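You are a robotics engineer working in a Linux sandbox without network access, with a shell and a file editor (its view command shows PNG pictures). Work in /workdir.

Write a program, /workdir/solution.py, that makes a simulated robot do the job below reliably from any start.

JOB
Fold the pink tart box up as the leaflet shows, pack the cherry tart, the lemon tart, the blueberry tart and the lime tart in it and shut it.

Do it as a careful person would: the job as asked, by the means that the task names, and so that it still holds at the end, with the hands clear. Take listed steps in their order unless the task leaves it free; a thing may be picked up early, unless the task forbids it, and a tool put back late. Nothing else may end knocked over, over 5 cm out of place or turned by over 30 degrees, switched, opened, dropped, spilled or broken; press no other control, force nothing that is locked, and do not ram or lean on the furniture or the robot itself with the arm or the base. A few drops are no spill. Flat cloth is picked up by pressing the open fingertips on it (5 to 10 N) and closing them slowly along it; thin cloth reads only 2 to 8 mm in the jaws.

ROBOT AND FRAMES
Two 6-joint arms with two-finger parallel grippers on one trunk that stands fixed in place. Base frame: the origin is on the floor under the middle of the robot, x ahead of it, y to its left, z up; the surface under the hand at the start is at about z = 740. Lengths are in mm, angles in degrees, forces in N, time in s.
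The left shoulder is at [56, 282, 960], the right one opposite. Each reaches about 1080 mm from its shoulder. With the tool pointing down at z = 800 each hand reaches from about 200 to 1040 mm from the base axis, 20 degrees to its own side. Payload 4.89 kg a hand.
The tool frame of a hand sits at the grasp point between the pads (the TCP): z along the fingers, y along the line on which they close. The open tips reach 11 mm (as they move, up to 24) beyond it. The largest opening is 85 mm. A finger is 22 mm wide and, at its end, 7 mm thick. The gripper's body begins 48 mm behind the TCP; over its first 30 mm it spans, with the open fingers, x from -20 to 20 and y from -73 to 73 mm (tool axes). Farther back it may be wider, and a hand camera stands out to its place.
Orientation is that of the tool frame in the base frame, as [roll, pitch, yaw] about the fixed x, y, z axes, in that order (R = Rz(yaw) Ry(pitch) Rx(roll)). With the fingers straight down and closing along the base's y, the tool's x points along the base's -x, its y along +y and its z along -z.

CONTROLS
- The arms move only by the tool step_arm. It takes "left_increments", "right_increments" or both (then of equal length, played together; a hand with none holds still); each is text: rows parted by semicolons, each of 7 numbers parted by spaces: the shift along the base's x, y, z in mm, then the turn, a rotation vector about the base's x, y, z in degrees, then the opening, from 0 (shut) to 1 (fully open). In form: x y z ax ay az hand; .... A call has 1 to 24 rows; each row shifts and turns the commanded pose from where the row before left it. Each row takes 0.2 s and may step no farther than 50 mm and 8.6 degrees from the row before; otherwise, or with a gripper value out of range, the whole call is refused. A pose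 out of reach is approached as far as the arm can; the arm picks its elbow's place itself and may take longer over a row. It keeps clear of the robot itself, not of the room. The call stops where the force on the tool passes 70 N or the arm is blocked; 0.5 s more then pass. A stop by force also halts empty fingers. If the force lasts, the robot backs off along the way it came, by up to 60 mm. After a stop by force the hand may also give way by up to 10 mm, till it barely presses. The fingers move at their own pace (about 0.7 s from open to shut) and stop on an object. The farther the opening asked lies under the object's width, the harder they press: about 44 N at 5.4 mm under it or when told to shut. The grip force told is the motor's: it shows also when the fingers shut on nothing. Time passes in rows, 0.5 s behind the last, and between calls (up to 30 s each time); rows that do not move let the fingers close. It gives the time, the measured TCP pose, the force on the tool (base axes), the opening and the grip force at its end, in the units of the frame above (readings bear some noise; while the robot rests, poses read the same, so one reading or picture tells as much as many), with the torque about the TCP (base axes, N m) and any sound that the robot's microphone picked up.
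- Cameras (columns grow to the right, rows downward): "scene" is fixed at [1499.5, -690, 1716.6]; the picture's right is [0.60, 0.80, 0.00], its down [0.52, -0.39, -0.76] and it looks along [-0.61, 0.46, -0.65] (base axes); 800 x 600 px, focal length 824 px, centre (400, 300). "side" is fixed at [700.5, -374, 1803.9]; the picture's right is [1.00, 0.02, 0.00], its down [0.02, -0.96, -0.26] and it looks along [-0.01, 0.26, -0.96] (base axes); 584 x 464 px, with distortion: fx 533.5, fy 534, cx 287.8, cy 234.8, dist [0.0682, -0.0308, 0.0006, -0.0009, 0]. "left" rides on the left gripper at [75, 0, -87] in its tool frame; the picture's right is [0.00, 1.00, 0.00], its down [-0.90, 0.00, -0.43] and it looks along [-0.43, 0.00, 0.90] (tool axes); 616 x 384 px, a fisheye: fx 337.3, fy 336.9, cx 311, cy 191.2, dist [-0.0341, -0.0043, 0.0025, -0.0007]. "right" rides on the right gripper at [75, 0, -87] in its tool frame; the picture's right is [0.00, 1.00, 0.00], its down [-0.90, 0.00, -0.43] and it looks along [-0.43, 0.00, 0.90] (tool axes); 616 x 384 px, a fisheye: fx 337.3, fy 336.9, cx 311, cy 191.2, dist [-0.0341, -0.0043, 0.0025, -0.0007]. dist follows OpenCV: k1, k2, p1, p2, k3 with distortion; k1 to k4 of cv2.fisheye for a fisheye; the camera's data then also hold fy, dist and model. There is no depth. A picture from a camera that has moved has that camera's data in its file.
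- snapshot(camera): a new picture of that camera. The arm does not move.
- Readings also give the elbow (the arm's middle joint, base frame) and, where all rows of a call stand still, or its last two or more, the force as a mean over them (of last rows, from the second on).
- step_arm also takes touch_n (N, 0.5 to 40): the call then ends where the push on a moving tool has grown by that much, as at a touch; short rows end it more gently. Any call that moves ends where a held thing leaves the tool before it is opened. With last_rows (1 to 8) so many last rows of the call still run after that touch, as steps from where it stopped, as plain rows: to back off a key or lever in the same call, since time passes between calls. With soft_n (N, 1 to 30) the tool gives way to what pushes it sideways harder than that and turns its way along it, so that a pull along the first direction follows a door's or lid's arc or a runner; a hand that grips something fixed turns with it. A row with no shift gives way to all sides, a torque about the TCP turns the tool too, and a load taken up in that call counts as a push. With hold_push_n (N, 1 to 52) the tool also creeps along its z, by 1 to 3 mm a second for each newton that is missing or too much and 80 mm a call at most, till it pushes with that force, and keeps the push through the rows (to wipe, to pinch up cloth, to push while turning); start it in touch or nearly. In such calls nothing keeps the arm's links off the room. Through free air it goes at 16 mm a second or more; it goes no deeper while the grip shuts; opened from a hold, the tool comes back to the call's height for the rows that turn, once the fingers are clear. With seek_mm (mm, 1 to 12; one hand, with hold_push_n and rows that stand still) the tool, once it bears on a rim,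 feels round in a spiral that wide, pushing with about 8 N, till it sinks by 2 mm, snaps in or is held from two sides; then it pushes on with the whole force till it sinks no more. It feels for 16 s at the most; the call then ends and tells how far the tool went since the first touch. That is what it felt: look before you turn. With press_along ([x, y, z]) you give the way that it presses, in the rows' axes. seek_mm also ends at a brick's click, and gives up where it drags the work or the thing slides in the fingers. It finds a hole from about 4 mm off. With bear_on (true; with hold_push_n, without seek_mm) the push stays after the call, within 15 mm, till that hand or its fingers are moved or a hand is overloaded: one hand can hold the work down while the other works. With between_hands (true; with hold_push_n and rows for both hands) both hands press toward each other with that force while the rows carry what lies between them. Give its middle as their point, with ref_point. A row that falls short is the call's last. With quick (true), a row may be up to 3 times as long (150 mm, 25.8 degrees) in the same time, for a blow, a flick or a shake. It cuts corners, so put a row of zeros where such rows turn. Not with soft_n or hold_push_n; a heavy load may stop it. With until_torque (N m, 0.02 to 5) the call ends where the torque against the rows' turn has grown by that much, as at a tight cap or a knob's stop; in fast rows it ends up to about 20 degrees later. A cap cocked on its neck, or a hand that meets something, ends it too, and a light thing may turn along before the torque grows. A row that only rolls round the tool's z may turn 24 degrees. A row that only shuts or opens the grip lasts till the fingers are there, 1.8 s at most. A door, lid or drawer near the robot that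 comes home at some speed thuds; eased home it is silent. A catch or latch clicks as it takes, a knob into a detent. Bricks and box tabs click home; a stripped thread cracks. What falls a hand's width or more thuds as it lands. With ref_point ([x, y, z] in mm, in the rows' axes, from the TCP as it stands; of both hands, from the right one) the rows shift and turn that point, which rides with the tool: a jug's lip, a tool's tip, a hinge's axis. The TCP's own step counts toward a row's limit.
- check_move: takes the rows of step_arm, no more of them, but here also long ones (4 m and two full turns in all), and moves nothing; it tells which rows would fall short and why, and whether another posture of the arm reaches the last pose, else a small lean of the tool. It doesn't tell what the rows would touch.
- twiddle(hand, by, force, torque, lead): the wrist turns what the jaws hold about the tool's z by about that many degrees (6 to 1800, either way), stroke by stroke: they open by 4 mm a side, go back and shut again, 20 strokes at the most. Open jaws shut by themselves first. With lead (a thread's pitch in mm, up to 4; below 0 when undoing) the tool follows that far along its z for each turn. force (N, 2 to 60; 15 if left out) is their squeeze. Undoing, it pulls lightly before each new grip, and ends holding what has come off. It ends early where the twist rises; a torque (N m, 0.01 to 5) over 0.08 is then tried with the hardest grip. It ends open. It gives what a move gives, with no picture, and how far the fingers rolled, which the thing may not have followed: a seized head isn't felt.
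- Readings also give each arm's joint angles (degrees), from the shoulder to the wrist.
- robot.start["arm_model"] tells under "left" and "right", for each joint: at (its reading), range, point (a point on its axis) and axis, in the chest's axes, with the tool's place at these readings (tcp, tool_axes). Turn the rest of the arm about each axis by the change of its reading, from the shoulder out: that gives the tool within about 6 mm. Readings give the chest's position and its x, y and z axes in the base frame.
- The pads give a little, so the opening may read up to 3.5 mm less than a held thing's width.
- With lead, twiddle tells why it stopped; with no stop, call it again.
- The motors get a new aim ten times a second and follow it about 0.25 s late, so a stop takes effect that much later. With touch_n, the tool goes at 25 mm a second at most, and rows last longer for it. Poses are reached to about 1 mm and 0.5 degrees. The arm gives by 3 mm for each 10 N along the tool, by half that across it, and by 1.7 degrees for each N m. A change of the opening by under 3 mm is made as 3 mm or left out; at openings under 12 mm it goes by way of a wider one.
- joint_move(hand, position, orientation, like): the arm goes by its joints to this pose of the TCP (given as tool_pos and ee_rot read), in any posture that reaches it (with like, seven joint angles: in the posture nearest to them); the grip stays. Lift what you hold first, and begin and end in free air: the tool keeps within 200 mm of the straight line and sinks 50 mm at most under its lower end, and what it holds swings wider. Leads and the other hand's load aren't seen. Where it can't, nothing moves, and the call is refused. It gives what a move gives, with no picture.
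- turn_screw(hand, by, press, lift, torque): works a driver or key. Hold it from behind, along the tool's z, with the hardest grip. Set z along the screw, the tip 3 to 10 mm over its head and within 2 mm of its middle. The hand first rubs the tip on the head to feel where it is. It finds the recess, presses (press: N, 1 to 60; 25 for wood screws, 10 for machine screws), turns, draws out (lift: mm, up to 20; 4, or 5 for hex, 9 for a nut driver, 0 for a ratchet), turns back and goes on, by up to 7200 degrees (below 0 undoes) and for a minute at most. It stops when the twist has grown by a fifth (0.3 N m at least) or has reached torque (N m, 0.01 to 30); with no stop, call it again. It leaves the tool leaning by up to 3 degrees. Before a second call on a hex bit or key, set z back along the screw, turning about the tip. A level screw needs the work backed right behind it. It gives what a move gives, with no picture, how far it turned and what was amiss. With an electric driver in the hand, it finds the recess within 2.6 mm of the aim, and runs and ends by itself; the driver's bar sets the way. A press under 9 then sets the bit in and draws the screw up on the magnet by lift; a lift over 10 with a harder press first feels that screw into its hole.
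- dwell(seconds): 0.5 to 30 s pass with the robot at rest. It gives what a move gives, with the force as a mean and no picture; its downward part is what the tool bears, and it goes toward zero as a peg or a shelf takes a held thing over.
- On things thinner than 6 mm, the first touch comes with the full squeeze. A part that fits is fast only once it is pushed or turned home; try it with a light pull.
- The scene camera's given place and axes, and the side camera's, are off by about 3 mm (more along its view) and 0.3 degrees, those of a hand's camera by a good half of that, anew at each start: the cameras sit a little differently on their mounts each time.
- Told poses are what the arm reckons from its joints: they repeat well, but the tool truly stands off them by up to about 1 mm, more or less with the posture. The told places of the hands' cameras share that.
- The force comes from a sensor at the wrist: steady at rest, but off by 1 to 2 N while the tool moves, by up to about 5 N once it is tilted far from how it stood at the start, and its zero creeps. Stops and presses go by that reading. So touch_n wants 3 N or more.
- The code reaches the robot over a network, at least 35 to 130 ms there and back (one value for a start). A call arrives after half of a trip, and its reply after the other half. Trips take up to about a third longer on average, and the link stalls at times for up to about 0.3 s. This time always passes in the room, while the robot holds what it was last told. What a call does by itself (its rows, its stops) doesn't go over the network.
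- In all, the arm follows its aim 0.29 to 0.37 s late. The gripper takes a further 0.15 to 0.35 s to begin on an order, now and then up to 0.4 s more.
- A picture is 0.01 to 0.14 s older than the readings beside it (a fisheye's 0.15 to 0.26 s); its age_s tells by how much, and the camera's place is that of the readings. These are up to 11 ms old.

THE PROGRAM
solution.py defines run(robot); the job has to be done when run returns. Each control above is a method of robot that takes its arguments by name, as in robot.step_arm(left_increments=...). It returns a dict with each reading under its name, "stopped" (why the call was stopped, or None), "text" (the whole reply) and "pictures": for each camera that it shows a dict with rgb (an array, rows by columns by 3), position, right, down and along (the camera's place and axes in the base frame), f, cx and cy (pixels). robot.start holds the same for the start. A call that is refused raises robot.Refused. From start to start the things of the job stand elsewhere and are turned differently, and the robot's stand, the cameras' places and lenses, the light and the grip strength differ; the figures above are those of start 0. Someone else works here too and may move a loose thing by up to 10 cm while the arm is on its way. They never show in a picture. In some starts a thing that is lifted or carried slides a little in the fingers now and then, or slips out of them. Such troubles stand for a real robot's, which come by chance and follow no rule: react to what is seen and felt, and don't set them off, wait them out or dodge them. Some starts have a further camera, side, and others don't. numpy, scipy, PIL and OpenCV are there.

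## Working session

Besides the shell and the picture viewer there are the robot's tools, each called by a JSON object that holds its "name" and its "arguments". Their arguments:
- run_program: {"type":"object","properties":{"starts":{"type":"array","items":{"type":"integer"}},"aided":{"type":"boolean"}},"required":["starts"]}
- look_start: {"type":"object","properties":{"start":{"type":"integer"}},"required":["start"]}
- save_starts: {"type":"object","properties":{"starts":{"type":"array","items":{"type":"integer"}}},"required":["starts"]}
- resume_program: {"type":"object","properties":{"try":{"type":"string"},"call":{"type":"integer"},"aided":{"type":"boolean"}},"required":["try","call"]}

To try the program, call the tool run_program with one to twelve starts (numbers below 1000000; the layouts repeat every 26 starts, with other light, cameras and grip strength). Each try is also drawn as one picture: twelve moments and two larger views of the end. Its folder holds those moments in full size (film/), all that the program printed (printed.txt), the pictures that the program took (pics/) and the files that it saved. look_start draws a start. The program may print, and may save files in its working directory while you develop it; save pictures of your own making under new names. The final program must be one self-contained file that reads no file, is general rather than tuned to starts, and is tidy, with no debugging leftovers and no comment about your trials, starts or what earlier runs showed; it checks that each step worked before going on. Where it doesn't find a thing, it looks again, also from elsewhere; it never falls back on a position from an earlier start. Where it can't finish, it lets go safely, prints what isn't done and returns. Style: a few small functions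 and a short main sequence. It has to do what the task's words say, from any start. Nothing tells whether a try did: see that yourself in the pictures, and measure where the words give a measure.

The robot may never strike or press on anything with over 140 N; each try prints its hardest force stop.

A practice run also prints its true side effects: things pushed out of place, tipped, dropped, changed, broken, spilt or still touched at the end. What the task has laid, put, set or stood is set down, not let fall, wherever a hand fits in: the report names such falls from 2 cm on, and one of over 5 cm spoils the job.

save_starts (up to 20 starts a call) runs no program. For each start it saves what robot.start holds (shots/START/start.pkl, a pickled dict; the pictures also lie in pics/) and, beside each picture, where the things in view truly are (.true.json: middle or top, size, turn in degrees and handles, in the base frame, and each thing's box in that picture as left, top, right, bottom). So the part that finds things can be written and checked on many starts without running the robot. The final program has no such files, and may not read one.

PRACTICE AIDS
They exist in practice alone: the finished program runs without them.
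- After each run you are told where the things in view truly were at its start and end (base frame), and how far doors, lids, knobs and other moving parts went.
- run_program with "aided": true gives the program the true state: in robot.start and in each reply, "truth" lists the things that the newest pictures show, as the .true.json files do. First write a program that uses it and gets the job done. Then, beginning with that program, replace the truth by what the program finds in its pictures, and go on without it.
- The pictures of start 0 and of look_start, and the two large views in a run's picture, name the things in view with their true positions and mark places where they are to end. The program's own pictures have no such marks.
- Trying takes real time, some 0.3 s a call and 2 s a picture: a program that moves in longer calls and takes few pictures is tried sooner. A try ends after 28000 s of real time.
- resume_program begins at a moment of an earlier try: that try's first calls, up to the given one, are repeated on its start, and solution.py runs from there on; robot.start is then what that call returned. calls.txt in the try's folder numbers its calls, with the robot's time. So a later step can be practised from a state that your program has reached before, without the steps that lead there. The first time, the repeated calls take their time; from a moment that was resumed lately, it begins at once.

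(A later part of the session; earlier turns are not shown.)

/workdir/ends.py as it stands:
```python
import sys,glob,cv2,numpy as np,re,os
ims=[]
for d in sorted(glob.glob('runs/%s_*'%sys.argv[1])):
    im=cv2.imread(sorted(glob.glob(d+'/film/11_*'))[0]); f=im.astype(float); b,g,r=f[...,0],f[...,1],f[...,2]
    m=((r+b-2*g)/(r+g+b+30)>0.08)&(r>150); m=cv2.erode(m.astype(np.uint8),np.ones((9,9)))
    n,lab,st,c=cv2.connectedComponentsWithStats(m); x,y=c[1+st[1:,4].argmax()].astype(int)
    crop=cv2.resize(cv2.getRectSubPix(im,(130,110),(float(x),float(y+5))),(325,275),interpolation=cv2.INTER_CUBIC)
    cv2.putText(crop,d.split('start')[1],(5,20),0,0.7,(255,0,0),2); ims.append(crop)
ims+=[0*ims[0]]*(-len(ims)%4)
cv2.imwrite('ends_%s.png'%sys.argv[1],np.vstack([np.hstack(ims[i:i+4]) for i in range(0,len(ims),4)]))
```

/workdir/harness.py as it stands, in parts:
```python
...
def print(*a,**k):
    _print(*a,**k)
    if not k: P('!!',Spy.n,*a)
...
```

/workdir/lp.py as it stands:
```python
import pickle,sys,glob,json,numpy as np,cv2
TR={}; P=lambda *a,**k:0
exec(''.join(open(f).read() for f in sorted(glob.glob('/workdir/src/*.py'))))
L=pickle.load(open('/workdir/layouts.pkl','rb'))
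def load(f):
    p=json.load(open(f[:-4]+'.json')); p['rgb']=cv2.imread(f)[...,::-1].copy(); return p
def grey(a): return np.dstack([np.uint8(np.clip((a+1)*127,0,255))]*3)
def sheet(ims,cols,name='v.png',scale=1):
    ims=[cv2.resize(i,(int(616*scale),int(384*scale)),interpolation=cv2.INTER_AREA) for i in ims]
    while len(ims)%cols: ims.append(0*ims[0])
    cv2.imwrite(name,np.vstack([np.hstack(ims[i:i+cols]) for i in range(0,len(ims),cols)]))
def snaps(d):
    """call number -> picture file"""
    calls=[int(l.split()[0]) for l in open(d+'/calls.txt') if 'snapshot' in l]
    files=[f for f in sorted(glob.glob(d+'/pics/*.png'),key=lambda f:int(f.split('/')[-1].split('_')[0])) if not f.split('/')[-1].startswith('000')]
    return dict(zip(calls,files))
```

View /workdir/ends_112.png

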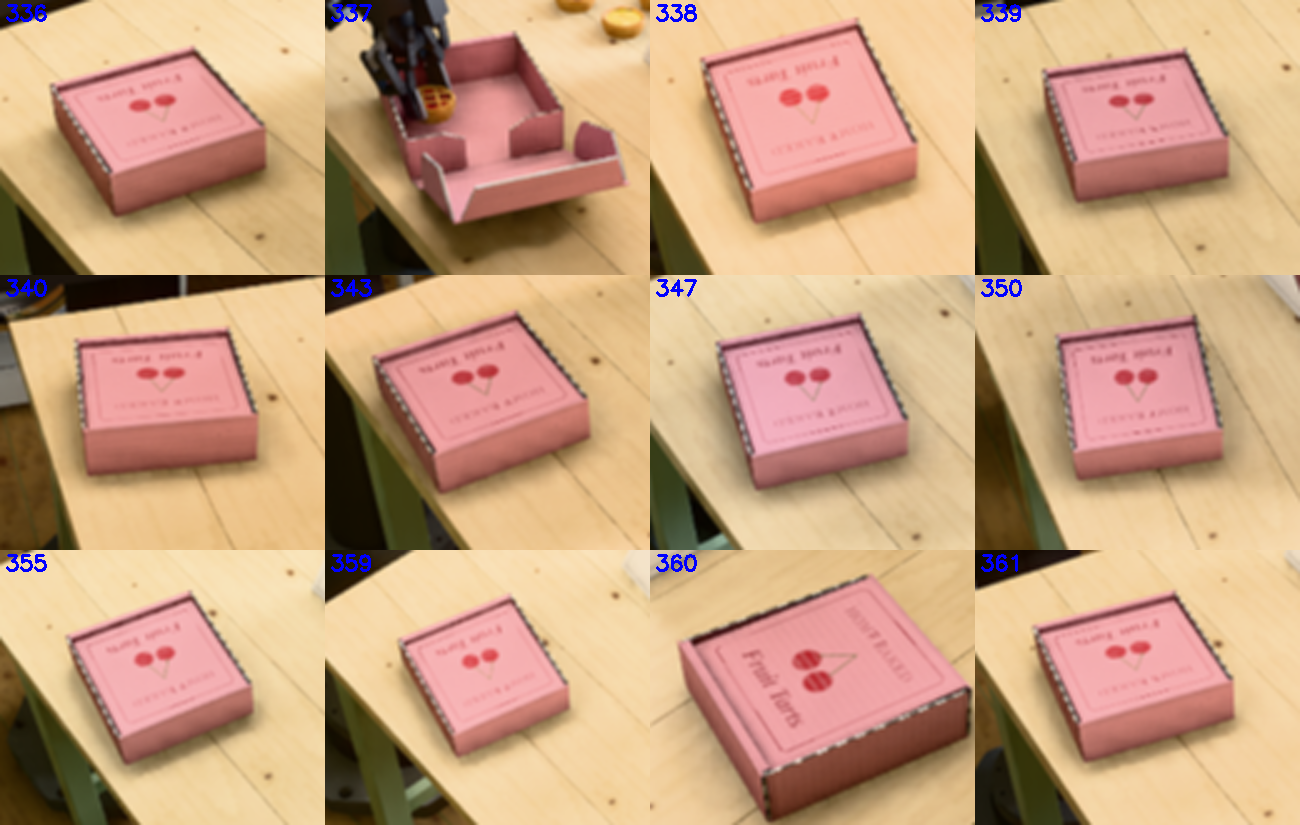

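{"name": "run_program", "arguments": {"starts": [363,367,368,370,371,372,374,375,377,378,379,384]}}

```text
start 363: the program ran to its end; ended at 1484 s after 708 calls; force stops 0; side effects: none; picture: runs/115_start363/film.png
truly, at the start (base frame, mm): pink tart box middle [629.0, -74.0, 741.0], turned -90.0 degrees; cherry tart middle [255.0, -212.0, 750.0], turned 10.0 degrees; pink tart box inside top [630.0, -74.0, 743.0], turned -90.0 degrees; lemon tart middle [335.0, -135.0, 750.0], turned -87.0 degrees; blueberry tart middle [1014.0, -170.0, 750.0], turned -161.0 degrees; lime tart middle [1034.0, 74.0, 750.0], turned -77.0 degrees; box leaflet middle [726.0, 170.0, 873.0], turned -2.0 degrees; pink tart box right side middle [629.0, -181.0, 741.0], turned to -0.0 degrees (shut 90.0, open 0.0); pink tart box right front ear middle [516.0, -181.0, 741.0], turned to -0.0 degrees (shut 90.0, open 0.0); pink tart box left side middle [628.0, 33.0, 741.0], turned to -0.0 degrees (shut 90.0, open 0.0); pink tart box right back ear middle [741.0, -181.0, 741.0], turned to 0.0 degrees (shut 90.0, open 0.0); pink tart box left back ear middle [740.0, 33.0, 741.0], turned to 0.0 degrees (shut 90.0, open 0.0); pink tart box left front ear middle [516.0, 33.0, 741.0], turned to -0.0 degrees (shut 90.0, open 0.0); pink tart box front wall middle [516.0, -74.0, 741.0], turned to -0.0 degrees (shut 90.0, open 0.0); pink tart box wall top middle [487.0, -74.0, 741.0], turned to -0.0 degrees (shut 90.0, open 0.0); pink tart box back wall middle [741.0, -74.0, 741.0], turned to -0.0 degrees (shut 90.0, open 0.0)
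truly, at the end (base frame, mm): pink tart box middle [520.0, -135.0, 741.0], turned -102.0 degrees; cherry tart middle [479.0, -161.0, 753.0], turned 2.0 degrees; pink tart box inside top [522.0, -135.0, 743.0], turned -102.0 degrees; lemon tart middle [550.0, -174.0, 753.0], turned 170.0 degrees; blueberry tart middle [561.0, -112.0, 753.0], turned -148.0 degrees; lime tart middle [495.0, -92.0, 753.0], turned -169.0 degrees
truly, parts that move: pink tart box right side turns from 90 (shut) to 0 (open) degrees: -0 at the start, -0 to 143.6 on the way, 89.5 at the end; pink tart box right front ear turns from 90 (shut) to 0 (open) degrees: -0 at the start, -18.7 to 146.3 on the way, 89.6 at the end; pink tart box left side turns from 90 (shut) to 0 (open) degrees: -0 at the start, -0.1 to 142.8 on the way, 89.5 at the end; pink tart box right back ear turns from 90 (shut) to 0 (open) degrees: 0 at the start, -18.7 to 172 on the way, 90 at the end; pink tart box left back ear turns from 90 (shut) to 0 (open) degrees: 0 at the start, -16.9 to 172 on the way, 89.6 at the end; pink tart box left front ear turns from 90 (shut) to 0 (open) degrees: -0 at the start, -17 to 152.4 on the way, 89.6 at the end; pink tart box front wall turns from 90 (shut) to 0 (open) degrees: -0 at the start, -0 to 94.6 on the way, 89.5 at the end; pink tart box wall top turns from 90 (shut) to 0 (open) degrees: -0 at the start, -0 to 86.6 on the way, 84.5 at the end
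move_leaflet: the leaflet is not where it should be
pack: there is no tart in the jaws

start 367: the program ran to its end; ended at 1218 s after 560 calls; force stops 0; side effects: none; picture: runs/115_start367/film.png
truly, at the start (base frame, mm): pink tart box middle [662.0, -115.0, 741.0], turned -90.0 degrees; cherry tart middle [282.0, -240.0, 750.0], turned 147.0 degrees; pink tart box inside top [663.0, -115.0, 743.0], turned -90.0 degrees; lemon tart middle [390.0, 33.0, 750.0], turned -28.0 degrees; blueberry tart middle [1029.0, -3.0, 750.0], turned 82.0 degrees; lime tart middle [858.0, -297.0, 750.0], turned 180.0 degrees; box leaflet middle [693.0, 159.0, 873.0], turned 7.0 degrees; pink tart box right side middle [662.0, -222.0, 741.0], turned to -0.0 degrees (shut 90.0, open 0.0); pink tart box right front ear middle [549.0, -222.0, 741.0], turned to -0.0 degrees (shut 90.0, open 0.0); pink tart box right back ear middle [773.0, -222.0, 741.0], turned to 0.0 degrees (shut 90.0, open 0.0); pink tart box left front ear middle [549.0, -8.0, 741.0], turned to -0.0 degrees (shut 90.0, open 0.0); pink tart box left side middle [662.0, -7.0, 741.0], turned to -0.0 degrees (shut 90.0, open 0.0); pink tart box front wall middle [549.0, -115.0, 741.0], turned to -0.0 degrees (shut 90.0, open 0.0); pink tart box wall top middle [520.0, -115.0, 741.0], turned to -0.0 degrees (shut 90.0, open 0.0); pink tart box right lid wing middle [884.0, -212.0, 741.0], turned to 0.0 degrees (shut 90.0, open 0.0); pink tart box back wall middle [774.0, -115.0, 741.0], turned to -0.0 degrees (shut 90.0, open 0.0)
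truly, at the end (base frame, mm): pink tart box middle [521.0, -188.0, 741.0], turned -102.0 degrees; cherry tart middle [485.0, -213.0, 753.0], turned 178.0 degrees; pink tart box inside top [523.0, -188.0, 743.0], turned -102.0 degrees; lemon tart middle [548.0, -228.0, 753.0], turned -153.0 degrees; blueberry tart middle [563.0, -162.0, 753.0], turned 88.0 degrees; lime tart middle [498.0, -150.0, 753.0], turned 128.0 degrees; pink tart box right side middle [505.0, -268.0, 767.0], turned to 89.5 degrees (shut 90.0, open 0.0); pink tart box right lid wing middle [508.0, -264.0, 769.0], turned to 90.7 degrees (shut 90.0, open 0.0)
truly, parts that move: pink tart box right side turns from 90 (shut) to 0 (open) degrees: -0 at the start, -0 to 143.7 on the way, 89.5 at the end; pink tart box right front ear turns from 90 (shut) to 0 (open) degrees: -0 at the start, -18.9 to 149.9 on the way, 89.6 at the end; pink tart box right back ear turns from 90 (shut) to 0 (open) degrees: 0 at the start, -18.9 to 172 on the way, 89.6 at the end; pink tart box left front ear turns from 90 (shut) to 0 (open) degrees: -0 at the start, -17.4 to 147.5 on the way, 89.6 at the end; pink tart box left side turns from 90 (shut) to 0 (open) degrees: -0 at the start, -0 to 143.1 on the way, 89.5 at the end; pink tart box front wall turns from 90 (shut) to 0 (open) degrees: -0 at the start, -0 to 93.6 on the way, 89.4 at the end; pink tart box wall top turns from 90 (shut) to 0 (open) degrees: -0 at the start, -0 to 96.3 on the way, 90.3 at the end; pink tart box right lid wing turns from 90 (shut) to 0 (open) degrees: 0 at the start, 0 to 172 on the way, 90.7 at the end

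start 368: the program ran to its end; ended at 1091 s after 518 calls; force stops 0; side effects: none; picture: runs/115_start368/film.png
truly, at the start (base frame, mm): pink tart box middle [664.0, -200.0, 741.0], turned -151.0 degrees; cherry tart middle [475.0, -4.0, 750.0], turned -36.0 degrees; pink tart box inside top [665.0, -201.0, 743.0], turned -151.0 degrees; lemon tart middle [608.0, 134.0, 750.0], turned -156.0 degrees; blueberry tart middle [907.0, -572.0, 750.0], turned 43.0 degrees; lime tart middle [1055.0, -454.0, 750.0], turned -42.0 degrees; pink tart box left front ear middle [702.0, -49.0, 741.0], turned to -0.0 degrees (shut 90.0, open 0.0); pink tart box inner wall middle [581.0, -52.0, 741.0], turned to -0.0 degrees (shut 90.0, open 0.0); pink tart box wall top middle [595.0, -76.0, 741.0], turned to -0.0 degrees (shut 90.0, open 0.0); pink tart box front wall middle [609.0, -102.0, 741.0], turned to -0.0 degrees (shut 90.0, open 0.0); box leaflet middle [927.0, -12.0, 873.0], turned -52.0 degrees; pink tart box right back ear middle [626.0, -349.0, 741.0], turned to 0.0 degrees (shut 90.0, open 0.0); pink tart box right lid wing middle [689.0, -441.0, 741.0], turned to 0.0 degrees (shut 90.0, open 0.0); pink tart box left side middle [758.0, -147.0, 741.0], turned to -0.0 degrees (shut 90.0, open 0.0); pink tart box right front ear middle [516.0, -154.0, 741.0], turned to -0.0 degrees (shut 90.0, open 0.0); pink tart box right side middle [571.0, -252.0, 741.0], turned to -0.0 degrees (shut 90.0, open 0.0)
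truly, at the end (base frame, mm): pink tart box middle [514.0, -101.0, 741.0], turned -114.0 degrees; cherry tart middle [475.0, -118.0, 753.0], turned -58.0 degrees; pink tart box inside top [515.0, -102.0, 743.0], turned -114.0 degrees; lemon tart middle [536.0, -146.0, 753.0], turned 66.0 degrees; blueberry tart middle [564.0, -87.0, 753.0], turned 73.0 degrees; lime tart middle [501.0, -58.0, 753.0], turned 70.0 degrees
truly, parts that move: pink tart box left front ear turns from 90 (shut) to 0 (open) degrees: -0 at the start, -17.4 to 148.8 on the way, 89.6 at the end; pink tart box inner wall turns from 90 (shut) to 0 (open) degrees: -0 at the start, -0 to 109.1 on the way, 89 at the end; pink tart box wall top turns from 90 (shut) to 0 (open) degrees: -0 at the start, -0 to 96.7 on the way, 90.2 at the end; pink tart box front wall turns from 90 (shut) to 0 (open) degrees: -0 at the start, -0 to 93.4 on the way, 89.4 at the end; pink tart box right back ear turns from 90 (shut) to 0 (open) degrees: 0 at the start, -17.7 to 172 on the way, 89.7 at the end; pink tart box right lid wing turns from 90 (shut) to 0 (open) degrees: 0 at the start, 0 to 172 on the way, 90.7 at the end; pink tart box left side turns from 90 (shut) to 0 (open) degrees: -0 at the start, -0 to 143.1 on the way, 89.5 at the end; pink tart box right front ear turns from 90 (shut) to 0 (open) degrees: -0 at the start, -17.7 to 151.9 on the way, 89.6 at the end

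start 370: the program ran to its end; ended at 1154 s after 515 calls; force stops 0; side effects: none; picture: runs/115_start370/film.png
truly, at the start (base frame, mm): pink tart box middle [586.0, -33.0, 741.0], turned -117.0 degrees; cherry tart middle [281.0, -49.0, 750.0], turned 22.0 degrees; pink tart box inside top [588.0, -34.0, 743.0], turned -117.0 degrees; lemon tart middle [292.0, 71.0, 750.0], turned 115.0 degrees; blueberry tart middle [1065.0, -126.0, 750.0], turned -10.0 degrees; lime tart middle [859.0, 52.0, 750.0], turned 89.0 degrees; pink tart box left front ear middle [535.0, 114.0, 741.0], turned to -0.0 degrees (shut 90.0, open 0.0); pink tart box left side middle [636.0, 62.0, 741.0], turned to -0.0 degrees (shut 90.0, open 0.0); pink tart box wall top middle [461.0, 32.0, 741.0], turned to -0.0 degrees (shut 90.0, open 0.0); pink tart box inner wall middle [436.0, 45.0, 741.0], turned to -0.0 degrees (shut 90.0, open 0.0); pink tart box front wall middle [487.0, 18.0, 741.0], turned to -0.0 degrees (shut 90.0, open 0.0); box leaflet middle [771.0, 243.0, 873.0], turned 2.0 degrees; pink tart box right lid wing middle [740.0, -221.0, 741.0], turned to 0.0 degrees (shut 90.0, open 0.0); pink tart box right back ear middle [637.0, -179.0, 741.0], turned to 0.0 degrees (shut 90.0, open 0.0); pink tart box left back ear middle [735.0, 11.0, 741.0], turned to 0.0 degrees (shut 90.0, open 0.0); pink tart box right front ear middle [437.0, -77.0, 741.0], turned to -0.0 degrees (shut 90.0, open 0.0)
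truly, at the end (base frame, mm): pink tart box middle [517.0, -104.0, 741.0], turned -102.0 degrees; cherry tart middle [480.0, -128.0, 753.0], turned -14.0 degrees; pink tart box inside top [518.0, -104.0, 743.0], turned -102.0 degrees; lemon tart middle [544.0, -143.0, 753.0], turned -5.0 degrees; blueberry tart middle [559.0, -76.0, 753.0], turned 3.0 degrees; lime tart middle [493.0, -63.0, 753.0], turned -3.0 degrees
truly, parts that move: pink tart box left front ear turns from 90 (shut) to 0 (open) degrees: -0 at the start, -17.8 to 149.6 on the way, 89.6 at the end; pink tart box left side turns from 90 (shut) to 0 (open) degrees: -0 at the start, -0 to 143.2 on the way, 89.5 at the end; pink tart box wall top turns from 90 (shut) to 0 (open) degrees: -0 at the start, -0 to 97.7 on the way, 89.8 at the end; pink tart box inner wall turns from 90 (shut) to 0 (open) degrees: -0 at the start, -0 to 108.6 on the way, 89.4 at the end; pink tart box front wall turns from 90 (shut) to 0 (open) degrees: -0 at the start, -0 to 93.5 on the way, 89.4 at the end; pink tart box right lid wing turns from 90 (shut) to 0 (open) degrees: 0 at the start, 0 to 172 on the way, 91.1 at the end; pink tart box right back ear turns from 90 (shut) to 0 (open) degrees: 0 at the start, -18.6 to 172 on the way, 89.6 at the end; pink tart box left back ear turns from 90 (shut) to 0 (open) degrees: 0 at the start, -17.8 to 172 on the way, 89.8 at the end

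start 371: the program ran to its end; ended at 1235 s after 565 calls; force stops 1, the hardest at 70 N; side effects: none; picture: runs/115_start371/film.png
truly, at the start (base frame, mm): pink tart box middle [533.0, -99.0, 741.0], turned -114.0 degrees; cherry tart middle [297.0, -127.0, 750.0], turned -81.0 degrees; pink tart box inside top [534.0, -99.0, 743.0], turned -114.0 degrees; lemon tart middle [257.0, 47.0, 750.0], turned 19.0 degrees; blueberry tart middle [951.0, 54.0, 750.0], turned -175.0 degrees; lime tart middle [956.0, -110.0, 750.0], turned 21.0 degrees; box leaflet middle [731.0, 272.0, 873.0], turned -3.0 degrees; pink tart box right back ear middle [591.0, -242.0, 741.0], turned to 0.0 degrees (shut 90.0, open 0.0); pink tart box right lid wing middle [697.0, -277.0, 741.0], turned to 0.0 degrees (shut 90.0, open 0.0); pink tart box back wall middle [635.0, -144.0, 741.0], turned to -0.0 degrees (shut 90.0, open 0.0); pink tart box lid middle [733.0, -188.0, 741.0], turned to -0.0 degrees (shut 90.0, open 0.0); pink tart box right side middle [489.0, -196.0, 741.0], turned to -0.0 degrees (shut 90.0, open 0.0); pink tart box lid flap middle [827.0, -229.0, 741.0], turned to 0.0 degrees (shut 90.0, open 0.0); pink tart box left back ear middle [678.0, -46.0, 741.0], turned to 0.0 degrees (shut 90.0, open 0.0); pink tart box left lid wing middle [776.0, -101.0, 741.0], turned to 0.0 degrees (shut 90.0, open 0.0); pink tart box left side middle [576.0, -1.0, 741.0], turned to -0.0 degrees (shut 90.0, open 0.0)
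truly, at the end (base frame, mm): pink tart box middle [524.0, -88.0, 741.0], turned -98.0 degrees; cherry tart middle [489.0, -113.0, 753.0], turned -154.0 degrees; pink tart box inside top [525.0, -88.0, 743.0], turned -98.0 degrees; lemon tart middle [554.0, -125.0, 753.0], turned -101.0 degrees; blueberry tart middle [564.0, -59.0, 753.0], turned -158.0 degrees; lime tart middle [497.0, -48.0, 753.0], turned -52.0 degrees
truly, parts that move: pink tart box right back ear turns from 90 (shut) to 0 (open) degrees: 0 at the start, -21.2 to 172 on the way, 89.6 at the end; pink tart box right lid wing turns from 90 (shut) to 0 (open) degrees: 0 at the start, 0 to 172 on the way, 90.7 at the end; pink tart box back wall turns from 90 (shut) to 0 (open) degrees: -0 at the start, -1.6 to 90.5 on the way, 89.9 at the end; pink tart box lid turns from 90 (shut) to 0 (open) degrees: -0 at the start, -0.8 to 92.5 on the way, 92.5 at the end; pink tart box right side turns from 90 (shut) to 0 (open) degrees: -0 at the start, -0 to 144.6 on the way, 89.5 at the end; pink tart box lid flap turns from 90 (shut) to 0 (open) degrees: 0 at the start, 0 to 112.2 on the way, 87.6 at the end; pink tart box left back ear turns from 90 (shut) to 0 (open) degrees: 0 at the start, -18.2 to 172 on the way, 89.9 at the end; pink tart box left lid wing turns from 90 (shut) to 0 (open) degrees: 0 at the start, 0 to 172 on the way, 93.1 at the end

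start 372: the program ran to its end; ended at 1119 s after 511 calls; force stops 0; side effects: none; picture: runs/115_start372/film.png
truly, at the start (base frame, mm): pink tart box middle [625.0, 3.0, 741.0], turned -84.0 degrees; cherry tart middle [357.0, -78.0, 750.0], turned 143.0 degrees; pink tart box inside top [627.0, 3.0, 743.0], turned -84.0 degrees; lemon tart middle [302.0, 70.0, 750.0], turned 177.0 degrees; blueberry tart middle [930.0, -156.0, 750.0], turned -33.0 degrees; lime tart middle [1037.0, -68.0, 750.0], turned -44.0 degrees; box leaflet middle [598.0, 262.0, 873.0], turned -3.0 degrees; pink tart box left front ear middle [502.0, 98.0, 741.0], turned to -0.0 degrees (shut 90.0, open 0.0); pink tart box left side middle [614.0, 110.0, 741.0], turned to -0.0 degrees (shut 90.0, open 0.0); pink tart box right side middle [636.0, -104.0, 741.0], turned to -0.0 degrees (shut 90.0, open 0.0); pink tart box right front ear middle [524.0, -115.0, 741.0], turned to -0.0 degrees (shut 90.0, open 0.0); pink tart box front wall middle [513.0, -9.0, 741.0], turned to -0.0 degrees (shut 90.0, open 0.0); pink tart box wall top middle [485.0, -12.0, 741.0], turned to -0.0 degrees (shut 90.0, open 0.0); pink tart box left back ear middle [725.0, 121.0, 741.0], turned to 0.0 degrees (shut 90.0, open 0.0); pink tart box inner wall middle [456.0, -15.0, 741.0], turned to -0.0 degrees (shut 90.0, open 0.0); pink tart box right back ear middle [747.0, -92.0, 741.0], turned to 0.0 degrees (shut 90.0, open 0.0)
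truly, at the end (base frame, mm): pink tart box middle [511.0, -103.0, 741.0], turned -102.0 degrees; cherry tart middle [475.0, -127.0, 753.0], turned 129.0 degrees; pink tart box inside top [513.0, -103.0, 743.0], turned -102.0 degrees; lemon tart middle [540.0, -144.0, 753.0], turned 58.0 degrees; blueberry tart middle [556.0, -76.0, 753.0], turned -22.0 degrees; lime tart middle [489.0, -64.0, 753.0], turned -123.0 degrees; box leaflet middle [598.0, 262.0, 873.0], turned -3.0 degrees
truly, parts that move: pink tart box left front ear turns from 90 (shut) to 0 (open) degrees: -0 at the start, -18 to 149.2 on the way, 89.6 at the end; pink tart box left side turns from 90 (shut) to 0 (open) degrees: -0 at the start, -0 to 143.3 on the way, 89.5 at the end; pink tart box right side turns from 90 (shut) to 0 (open) degrees: -0 at the start, -0 to 143.6 on the way, 89.5 at the end; pink tart box right front ear turns from 90 (shut) to 0 (open) degrees: -0 at the start, -18.6 to 149.9 on the way, 89.6 at the end; pink tart box front wall turns from 90 (shut) to 0 (open) degrees: -0 at the start, -0 to 94 on the way, 89.4 at the end; pink tart box wall top turns from 90 (shut) to 0 (open) degrees: -0 at the start, -0 to 98.6 on the way, 90.8 at the end; pink tart box left back ear turns from 90 (shut) to 0 (open) degrees: 0 at the start, -18 to 172 on the way, 89.6 at the end; pink tart box inner wall turns from 90 (shut) to 0 (open) degrees: -0 at the start, -0 to 108.4 on the way, 88.4 at the end

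start 374: the program ran to its end; ended at 1116 s after 494 calls; force stops 0; side effects: none; picture: runs/115_start374/film.png
truly, at the start (base frame, mm): pink tart box middle [571.0, -4.0, 741.0], turned -95.0 degrees; cherry tart middle [335.0, -106.0, 750.0], turned 70.0 degrees; pink tart box inside top [572.0, -4.0, 743.0], turned -95.0 degrees; lemon tart middle [403.0, 190.0, 750.0], turned 143.0 degrees; blueberry tart middle [987.0, -104.0, 750.0], turned 72.0 degrees; lime tart middle [931.0, 94.0, 750.0], turned -180.0 degrees; box leaflet middle [695.0, 244.0, 873.0], turned 2.0 degrees; pink tart box left side middle [579.0, 103.0, 741.0], turned to -0.0 degrees (shut 90.0, open 0.0); pink tart box left back ear middle [691.0, 93.0, 741.0], turned to 0.0 degrees (shut 90.0, open 0.0); pink tart box right side middle [562.0, -111.0, 741.0], turned to -0.0 degrees (shut 90.0, open 0.0); pink tart box right front ear middle [450.0, -102.0, 741.0], turned to -0.0 degrees (shut 90.0, open 0.0); pink tart box left front ear middle [467.0, 112.0, 741.0], turned to -0.0 degrees (shut 90.0, open 0.0); pink tart box right back ear middle [673.0, -120.0, 741.0], turned to 0.0 degrees (shut 90.0, open 0.0); pink tart box left lid wing middle [800.0, 74.0, 741.0], turned to 0.0 degrees (shut 90.0, open 0.0); pink tart box front wall middle [459.0, 5.0, 741.0], turned to -0.0 degrees (shut 90.0, open 0.0); pink tart box back wall middle [682.0, -13.0, 741.0], turned to -0.0 degrees (shut 90.0, open 0.0)
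truly, at the end (base frame, mm): pink tart box middle [518.0, -115.0, 741.0], turned -98.0 degrees; cherry tart middle [483.0, -141.0, 753.0], turned 89.0 degrees; pink tart box inside top [519.0, -115.0, 743.0], turned -98.0 degrees; lemon tart middle [547.0, -152.0, 753.0], turned 116.0 degrees; blueberry tart middle [558.0, -86.0, 753.0], turned 89.0 degrees; lime tart middle [492.0, -76.0, 753.0], turned 94.0 degrees
truly, parts that move: pink tart box left side turns from 90 (shut) to 0 (open) degrees: -0 at the start, -0 to 143.4 on the way, 89.5 at the end; pink tart box left back ear turns from 90 (shut) to 0 (open) degrees: 0 at the start, -18.2 to 172 on the way, 89.5 at the end; pink tart box right side turns from 90 (shut) to 0 (open) degrees: -0 at the start, -0 to 144.3 on the way, 89.5 at the end; pink tart box right front ear turns from 90 (shut) to 0 (open) degrees: -0 at the start, -20.4 to 149.4 on the way, 89.6 at the end; pink tart box left front ear turns from 90 (shut) to 0 (open) degrees: -0 at the start, -18.3 to 150.4 on the way, 89.6 at the end; pink tart box right back ear turns from 90 (shut) to 0 (open) degrees: 0 at the start, -20.3 to 172 on the way, 89.5 at the end; pink tart box left lid wing turns from 90 (shut) to 0 (open) degrees: 0 at the start, 0 to 172 on the way, 93 at the end; pink tart box front wall turns from 90 (shut) to 0 (open) degrees: -0 at the start, -0 to 94.6 on the way, 89.5 at the end

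start 375: the program ran to its end; ended at 1146 s after 533 calls; force stops 0; side effects: none; picture: runs/115_start375/film.png
truly, at the start (base frame, mm): pink tart box middle [572.0, -110.0, 741.0], turned -110.0 degrees; cherry tart middle [345.0, -201.0, 750.0], turned -22.0 degrees; pink tart box inside top [574.0, -111.0, 743.0], turned -110.0 degrees; lemon tart middle [332.0, 23.0, 750.0], turned -115.0 degrees; blueberry tart middle [962.0, -86.0, 750.0], turned 94.0 degrees; lime tart middle [1008.0, 73.0, 750.0], turned -61.0 degrees; box leaflet middle [687.0, 200.0, 873.0], turned 7.0 degrees; pink tart box right side middle [536.0, -211.0, 741.0], turned to -0.0 degrees (shut 90.0, open 0.0); pink tart box right front ear middle [430.0, -172.0, 741.0], turned to -0.0 degrees (shut 90.0, open 0.0); pink tart box left side middle [609.0, -9.0, 741.0], turned to -0.0 degrees (shut 90.0, open 0.0); pink tart box left front ear middle [503.0, 29.0, 741.0], turned to -0.0 degrees (shut 90.0, open 0.0); pink tart box right back ear middle [641.0, -249.0, 741.0], turned to 0.0 degrees (shut 90.0, open 0.0); pink tart box front wall middle [467.0, -72.0, 741.0], turned to -0.0 degrees (shut 90.0, open 0.0); pink tart box wall top middle [439.0, -62.0, 741.0], turned to -0.0 degrees (shut 90.0, open 0.0); pink tart box left back ear middle [714.0, -48.0, 741.0], turned to 0.0 degrees (shut 90.0, open 0.0); pink tart box back wall middle [678.0, -148.0, 741.0], turned to -0.0 degrees (shut 90.0, open 0.0)
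truly, at the end (base frame, mm): pink tart box middle [509.0, -167.0, 741.0], turned -100.0 degrees; cherry tart middle [474.0, -193.0, 753.0], turned -20.0 degrees; pink tart box inside top [510.0, -168.0, 743.0], turned -100.0 degrees; lemon tart middle [536.0, -206.0, 753.0], turned 134.0 degrees; blueberry tart middle [548.0, -140.0, 753.0], turned 114.0 degrees; lime tart middle [484.0, -129.0, 753.0], turned -164.0 degrees
truly, parts that move: pink tart box right side turns from 90 (shut) to 0 (open) degrees: -0 at the start, -0 to 144.1 on the way, 89.5 at the end; pink tart box right front ear turns from 90 (shut) to 0 (open) degrees: -0 at the start, -19.9 to 150.4 on the way, 89.6 at the end; pink tart box left side turns from 90 (shut) to 0 (open) degrees: -0 at the start, -0 to 143.1 on the way, 89.5 at the end; pink tart box left front ear turns from 90 (shut) to 0 (open) degrees: -0 at the start, -17.4 to 149.3 on the way, 89.6 at the end; pink tart box right back ear turns from 90 (shut) to 0 (open) degrees: 0 at the start, -19.8 to 172 on the way, 89.6 at the end; pink tart box front wall turns from 90 (shut) to 0 (open) degrees: -0 at the start, -0 to 91.6 on the way, 89.4 at the end; pink tart box wall top turns from 90 (shut) to 0 (open) degrees: -0 at the start, -0 to 98.3 on the way, 89.7 at the end; pink tart box left back ear turns from 90 (shut) to 0 (open) degrees: 0 at the start, -17.4 to 172 on the way, 89.6 at the end

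start 377: the program ran to its end; ended at 1211 s after 576 calls; force stops 0; side effects: none; picture: runs/115_start377/film.png
truly, at the start (base frame, mm): pink tart box middle [590.0, -87.0, 741.0], turned -91.0 degrees; cherry tart middle [318.0, -133.0, 750.0], turned -30.0 degrees; pink tart box inside top [592.0, -87.0, 743.0], turned -91.0 degrees; lemon tart middle [339.0, 32.0, 750.0], turned -57.0 degrees; blueberry tart middle [1019.0, -149.0, 750.0], turned -27.0 degrees; lime tart middle [1024.0, 45.0, 750.0], turned -154.0 degrees; box leaflet middle [700.0, 241.0, 873.0], turned -3.0 degrees; pink tart box left side middle [592.0, 20.0, 741.0], turned to -0.0 degrees (shut 90.0, open 0.0); pink tart box right side middle [588.0, -194.0, 741.0], turned to -0.0 degrees (shut 90.0, open 0.0); pink tart box left front ear middle [480.0, 22.0, 741.0], turned to -0.0 degrees (shut 90.0, open 0.0); pink tart box right back ear middle [700.0, -196.0, 741.0], turned to 0.0 degrees (shut 90.0, open 0.0); pink tart box left back ear middle [704.0, 18.0, 741.0], turned to 0.0 degrees (shut 90.0, open 0.0); pink tart box right front ear middle [476.0, -192.0, 741.0], turned to -0.0 degrees (shut 90.0, open 0.0); pink tart box right lid wing middle [811.0, -188.0, 741.0], turned to 0.0 degrees (shut 90.0, open 0.0); pink tart box front wall middle [478.0, -85.0, 741.0], turned to -0.0 degrees (shut 90.0, open 0.0); pink tart box wall top middle [449.0, -84.0, 741.0], turned to -0.0 degrees (shut 90.0, open 0.0)
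truly, at the end (base frame, mm): pink tart box middle [513.0, -108.0, 741.0], turned -102.0 degrees; cherry tart middle [479.0, -129.0, 753.0], turned -94.0 degrees; pink tart box inside top [515.0, -108.0, 743.0], turned -102.0 degrees; lemon tart middle [541.0, -149.0, 753.0], turned -161.0 degrees; blueberry tart middle [555.0, -82.0, 753.0], turned -25.0 degrees; lime tart middle [490.0, -69.0, 753.0], turned 120.0 degrees
truly, parts that move: pink tart box left side turns from 90 (shut) to 0 (open) degrees: -0 at the start, -0 to 144.1 on the way, 89.5 at the end; pink tart box right side turns from 90 (shut) to 0 (open) degrees: -0 at the start, -0 to 143.9 on the way, 89.5 at the end; pink tart box left front ear turns from 90 (shut) to 0 (open) degrees: -0 at the start, -19.9 to 147.4 on the way, 89.6 at the end; pink tart box right back ear turns from 90 (shut) to 0 (open) degrees: 0 at the start, -19.4 to 172 on the way, 89.5 at the end; pink tart box left back ear turns from 90 (shut) to 0 (open) degrees: 0 at the start, -19.9 to 172 on the way, 89.5 at the end; pink tart box right front ear turns from 90 (shut) to 0 (open) degrees: -0 at the start, -19.4 to 148.5 on the way, 89.6 at the end; pink tart box right lid wing turns from 90 (shut) to 0 (open) degrees: 0 at the start, 0 to 172 on the way, 90.5 at the end; pink tart box front wall turns from 90 (shut) to 0 (open) degrees: -0 at the start, -0 to 92.7 on the way, 89.4 at the end
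pack: there is no tart in the jaws

start 378: the program ran to its end; ended at 1158 s after 496 calls; force stops 0; side effects: none; picture: runs/115_start378/film.png
truly, at the start (base frame, mm): pink tart box middle [621.0, -379.0, 741.0], turned -119.0 degrees; cherry tart middle [425.0, -181.0, 750.0], turned 132.0 degrees; pink tart box inside top [623.0, -379.0, 743.0], turned -119.0 degrees; lemon tart middle [465.0, -91.0, 750.0], turned -161.0 degrees; blueberry tart middle [844.0, -709.0, 750.0], turned -158.0 degrees; lime tart middle [1046.0, -553.0, 750.0], turned 105.0 degrees; box leaflet middle [797.0, -64.0, 873.0], turned -40.0 degrees; pink tart box left front ear middle [573.0, -231.0, 741.0], turned to -0.0 degrees (shut 90.0, open 0.0); pink tart box right side middle [570.0, -473.0, 741.0], turned to -0.0 degrees (shut 90.0, open 0.0); pink tart box right back ear middle [668.0, -526.0, 741.0], turned to 0.0 degrees (shut 90.0, open 0.0); pink tart box left side middle [672.0, -284.0, 741.0], turned to -0.0 degrees (shut 90.0, open 0.0); pink tart box right front ear middle [471.0, -419.0, 741.0], turned to -0.0 degrees (shut 90.0, open 0.0); pink tart box inner wall middle [472.0, -298.0, 741.0], turned to -0.0 degrees (shut 90.0, open 0.0); pink tart box wall top middle [497.0, -311.0, 741.0], turned to -0.0 degrees (shut 90.0, open 0.0); pink tart box right lid wing middle [770.0, -570.0, 741.0], turned to 0.0 degrees (shut 90.0, open 0.0); pink tart box front wall middle [522.0, -325.0, 741.0], turned to -0.0 degrees (shut 90.0, open 0.0)
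truly, at the end (base frame, mm): pink tart box middle [444.0, -169.0, 741.0], turned -135.0 degrees; cherry tart middle [401.0, -170.0, 753.0], turned 110.0 degrees; pink tart box inside top [445.0, -170.0, 743.0], turned -135.0 degrees; lemon tart middle [446.0, -215.0, 753.0], turned -83.0 degrees; blueberry tart middle [494.0, -172.0, 753.0], turned -139.0 degrees; lime tart middle [446.0, -123.0, 753.0], turned -175.0 degrees; pink tart box right back ear middle [465.0, -266.0, 767.0], turned to 89.6 degrees (shut 90.0, open 0.0)
truly, parts that move: pink tart box left front ear turns from 90 (shut) to 0 (open) degrees: -0 at the start, -16.1 to 149 on the way, 89.6 at the end; pink tart box right side turns from 90 (shut) to 0 (open) degrees: -0 at the start, -0 to 143.5 on the way, 89.5 at the end; pink tart box right back ear turns from 90 (shut) to 0 (open) degrees: 0 at the start, -18.5 to 172 on the way, 89.6 at the end; pink tart box left side turns from 90 (shut) to 0 (open) degrees: -0 at the start, -0 to 142.5 on the way, 89.5 at the end; pink tart box right front ear turns from 90 (shut) to 0 (open) degrees: -0 at the start, -18.5 to 148 on the way, 89.6 at the end; pink tart box inner wall turns from 90 (shut) to 0 (open) degrees: -0 at the start, -0 to 108.8 on the way, 88.8 at the end; pink tart box wall top turns from 90 (shut) to 0 (open) degrees: -0 at the start, -0 to 98.3 on the way, 90.4 at the end; pink tart box right lid wing turns from 90 (shut) to 0 (open) degrees: 0 at the start, 0 to 172 on the way, 90 at the end

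start 379: the program ran to its end; ended at 1066 s after 476 calls; force stops 0; side effects: none; picture: runs/115_start379/film.png
truly, at the start (base frame, mm): pink tart box middle [680.0, -90.0, 741.0], turned -128.0 degrees; cherry tart middle [487.0, 77.0, 750.0], turned 129.0 degrees; pink tart box inside top [681.0, -91.0, 743.0], turned -128.0 degrees; lemon tart middle [621.0, 244.0, 750.0], turned 86.0 degrees; blueberry tart middle [921.0, -463.0, 750.0], turned 45.0 degrees; lime tart middle [1071.0, -441.0, 750.0], turned -42.0 degrees; pink tart box right back ear middle [702.0, -244.0, 741.0], turned to 0.0 degrees (shut 90.0, open 0.0); pink tart box right side middle [614.0, -175.0, 741.0], turned to -0.0 degrees (shut 90.0, open 0.0); pink tart box inner wall middle [546.0, 14.0, 741.0], turned to -0.0 degrees (shut 90.0, open 0.0); pink tart box left front ear middle [657.0, 63.0, 741.0], turned to -0.0 degrees (shut 90.0, open 0.0); pink tart box wall top middle [568.0, -4.0, 741.0], turned to -0.0 degrees (shut 90.0, open 0.0); pink tart box right lid wing middle [796.0, -304.0, 741.0], turned to 0.0 degrees (shut 90.0, open 0.0); pink tart box front wall middle [591.0, -21.0, 741.0], turned to -0.0 degrees (shut 90.0, open 0.0); pink tart box right front ear middle [525.0, -106.0, 741.0], turned to -0.0 degrees (shut 90.0, open 0.0); pink tart box back wall middle [768.0, -160.0, 741.0], turned to -0.0 degrees (shut 90.0, open 0.0); pink tart box left side middle [746.0, -6.0, 741.0], turned to -0.0 degrees (shut 90.0, open 0.0)
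truly, at the end (base frame, mm): pink tart box middle [528.0, 10.0, 741.0], turned -126.0 degrees; cherry tart middle [483.0, 3.0, 753.0], turned 60.0 degrees; pink tart box inside top [529.0, 9.0, 743.0], turned -126.0 degrees; lemon tart middle [536.0, -33.0, 753.0], turned 137.0 degrees; blueberry tart middle [577.0, 18.0, 753.0], turned 55.0 degrees; lime tart middle [521.0, 56.0, 753.0], turned 57.0 degrees
truly, parts that move: pink tart box right back ear turns from 90 (shut) to 0 (open) degrees: 0 at the start, -18.5 to 172 on the way, 90.2 at the end; pink tart box right side turns from 90 (shut) to 0 (open) degrees: -0 at the start, -0 to 143.5 on the way, 89.5 at the end; pink tart box inner wall turns from 90 (shut) to 0 (open) degrees: -0 at the start, -0 to 108.7 on the way, 87.1 at the end; pink tart box left front ear turns from 90 (shut) to 0 (open) degrees: -0 at the start, -18.4 to 146.8 on the way, 89.6 at the end; pink tart box wall top turns from 90 (shut) to 0 (open) degrees: -0 at the start, -0 to 97.4 on the way, 92.1 at the end; pink tart box right lid wing turns from 90 (shut) to 0 (open) degrees: 0 at the start, 0 to 172 on the way, 90.4 at the end; pink tart box front wall turns from 90 (shut) to 0 (open) degrees: -0 at the start, -0 to 94.8 on the way, 89.4 at the end; pink tart box right front ear turns from 90 (shut) to 0 (open) degrees: -0 at the start, -18.5 to 148.9 on the way, 89.6 at the end

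start 384: the program ran to its end; ended at 1096 s after 497 calls; force stops 0; side effects: none; picture: runs/115_start384/film.png
truly, at the start (base frame, mm): pink tart box middle [600.0, -69.0, 741.0], turned -87.0 degrees; cherry tart middle [274.0, -63.0, 750.0], turned 162.0 degrees; pink tart box inside top [601.0, -69.0, 743.0], turned -87.0 degrees; lemon tart middle [286.0, 41.0, 750.0], turned -37.0 degrees; blueberry tart middle [1062.0, -113.0, 750.0], turned -150.0 degrees; lime tart middle [1041.0, 41.0, 750.0], turned -86.0 degrees; box leaflet middle [554.0, 231.0, 873.0], turned -6.0 degrees; pink tart box right side middle [606.0, -176.0, 741.0], turned to -0.0 degrees (shut 90.0, open 0.0); pink tart box right back ear middle [718.0, -170.0, 741.0], turned to 0.0 degrees (shut 90.0, open 0.0); pink tart box right front ear middle [494.0, -183.0, 741.0], turned to -0.0 degrees (shut 90.0, open 0.0); pink tart box left back ear middle [705.0, 44.0, 741.0], turned to 0.0 degrees (shut 90.0, open 0.0); pink tart box right lid wing middle [828.0, -153.0, 741.0], turned to 0.0 degrees (shut 90.0, open 0.0); pink tart box left side middle [594.0, 38.0, 741.0], turned to -0.0 degrees (shut 90.0, open 0.0); pink tart box back wall middle [712.0, -63.0, 741.0], turned to -0.0 degrees (shut 90.0, open 0.0); pink tart box front wall middle [488.0, -76.0, 741.0], turned to -0.0 degrees (shut 90.0, open 0.0); pink tart box left lid wing middle [816.0, 40.0, 741.0], turned to 0.0 degrees (shut 90.0, open 0.0)
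truly, at the end (base frame, mm): pink tart box middle [521.0, -114.0, 741.0], turned -99.0 degrees; cherry tart middle [486.0, -142.0, 753.0], turned 140.0 degrees; pink tart box inside top [523.0, -115.0, 743.0], turned -99.0 degrees; lemon tart middle [553.0, -154.0, 753.0], turned -153.0 degrees; blueberry tart middle [561.0, -87.0, 753.0], turned -133.0 degrees; lime tart middle [496.0, -78.0, 753.0], turned 175.0 degrees; box leaflet middle [554.0, 231.0, 873.0], turned -6.0 degrees
truly, parts that move: pink tart box right side turns from 90 (shut) to 0 (open) degrees: -0 at the start, -0 to 143.7 on the way, 89.5 at the end; pink tart box right back ear turns from 90 (shut) to 0 (open) degrees: 0 at the start, -19 to 172 on the way, 89.8 at the end; pink tart box right front ear turns from 90 (shut) to 0 (open) degrees: -0 at the start, -19 to 148.4 on the way, 89.6 at the end; pink tart box left back ear turns from 90 (shut) to 0 (open) degrees: 0 at the start, -17.4 to 172 on the way, 89.8 at the end; pink tart box right lid wing turns from 90 (shut) to 0 (open) degrees: 0 at the start, 0 to 172 on the way, 90.8 at the end; pink tart box left side turns from 90 (shut) to 0 (open) degrees: -0 at the start, -0 to 143 on the way, 89.5 at the end; pink tart box back wall turns from 90 (shut) to 0 (open) degrees: -0 at the start, -1.6 to 90.5 on the way, 90.2 at the end; pink tart box front wall turns from 90 (shut) to 0 (open) degrees: -0 at the start, -0 to 94 on the way, 89.4 at the end
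```

```bash
cd /workdir; python3 ends.py 115
```

```text
(no output)
```

View /workdir/ends_115.png

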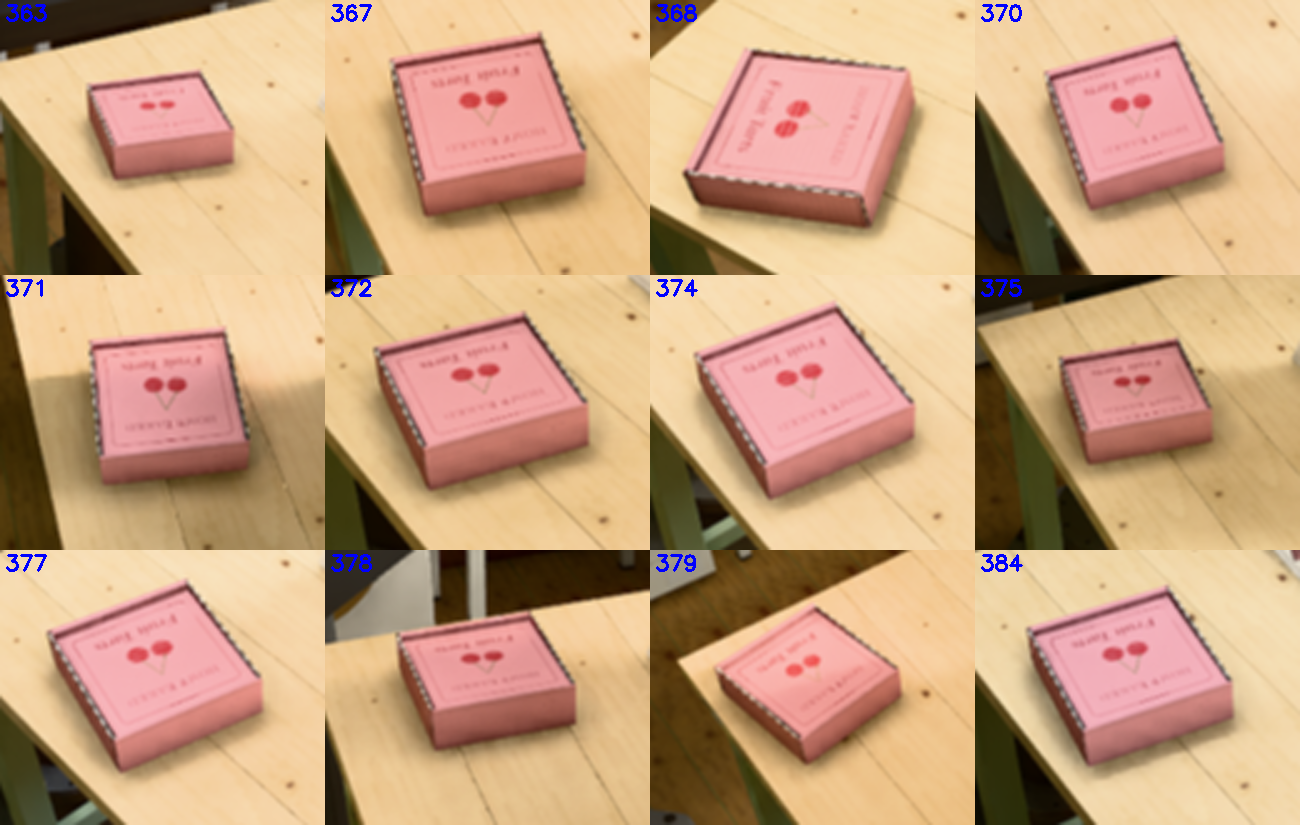

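View /workdir/runs/115_start363/film.png

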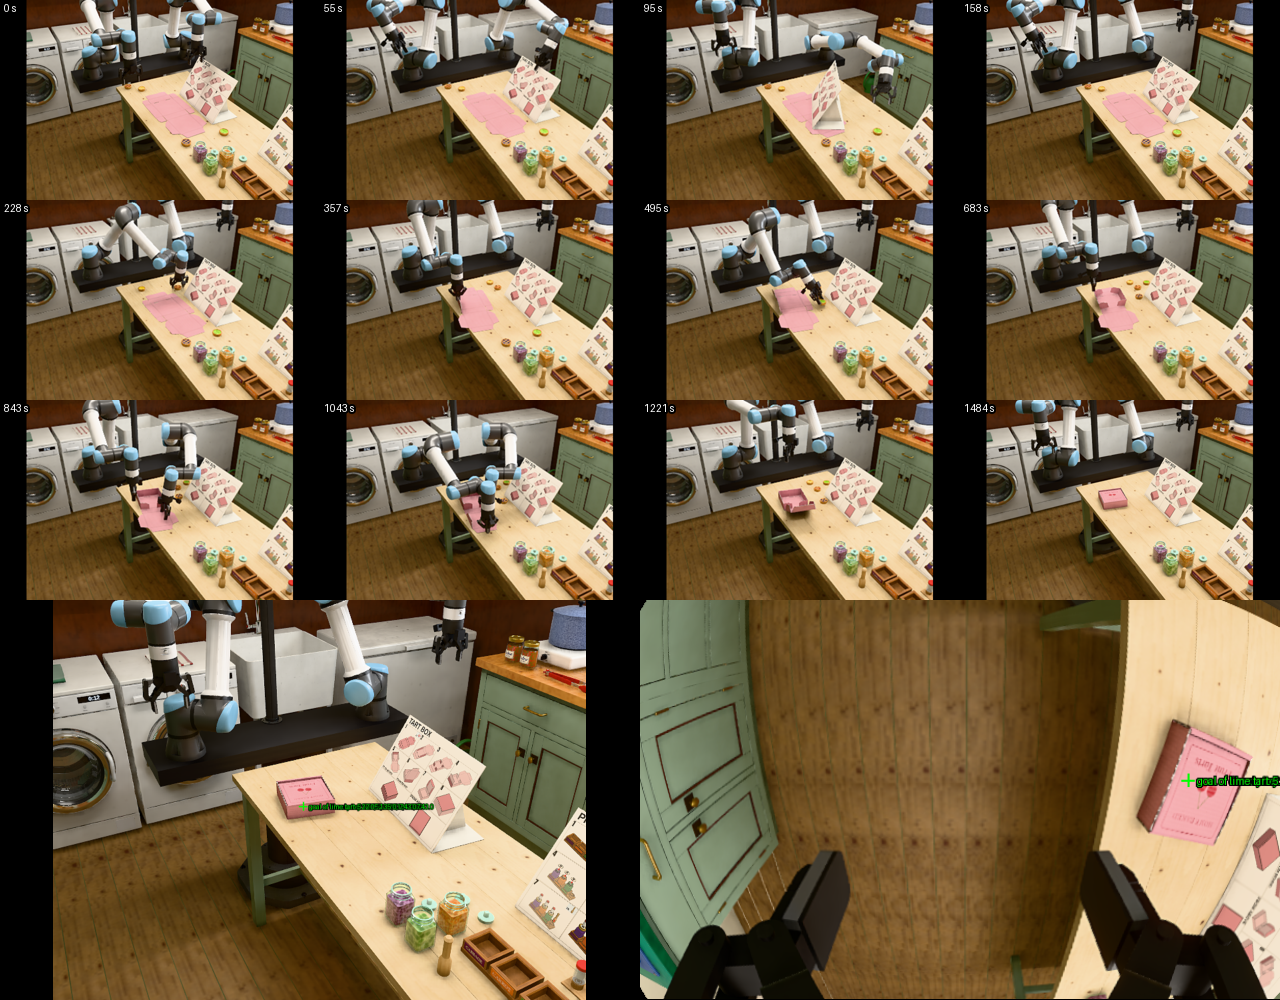

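```bash
cd /workdir && python3 - <<'EOF'
from lp import *
ims=[]
for d in ('115_start363','115_start367'):
    s=snaps('runs/'+d); ks=sorted(s)
    print(d,[(k,s[k].split('/')[-1][:-4]) for k in ks[-34:]])
    for k in (ks[-3],ks[-1]):
        im=cv2.imread(s[k]); ims.append(im[50:306,200:610])
sheet(ims,2)
EOF
```

```text
115_start363 [(500, '550_right'), (510, '561_right'), (513, '564_right'), (516, '567_right'), (519, '570_right'), (522, '573_right'), (554, '606_right'), (557, '609_right'), (560, '612_right'), (564, '616_right'), (567, '619_right'), (570, '623_right'), (573, '626_right'), (577, '630_right'), (580, '633_right'), (595, '648_right'), (598, '651_right'), (601, '654_right'), (604, '657_right'), (607, '661_right'), (625, '679_right'), (628, '682_right'), (631, '685_right'), (634, '688_right'), (637, '691_right'), (654, '709_right'), (657, '712_right'), (660, '715_right'), (663, '718_right'), (666, '721_right'), (682, '737_right'), (685, '740_right'), (690, '746_left'), (707, '763_right')]
115_start367 [(327, '375_right'), (345, '394_right'), (348, '397_right'), (354, '404_left'), (373, '424_right'), (376, '427_right'), (382, '433_right'), (398, '450_right'), (401, '453_right'), (407, '460_right'), (417, '470_right'), (420, '474_right'), (423, '477_right'), (426, '480_right'), (429, '483_right'), (444, '498_right'), (447, '501_right'), (450, '505_right'), (453, '508_right'), (456, '511_right'), (477, '532_right'), (480, '536_right'), (483, '539_right'), (486, '542_right'), (489, '545_right'), (504, '560_right'), (507, '563_right'), (510, '566_right'), (513, '570_right'), (516, '573_right'), (532, '589_right'), (535, '592_right'), (541, '598_left'), (559, '617_right')]
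```

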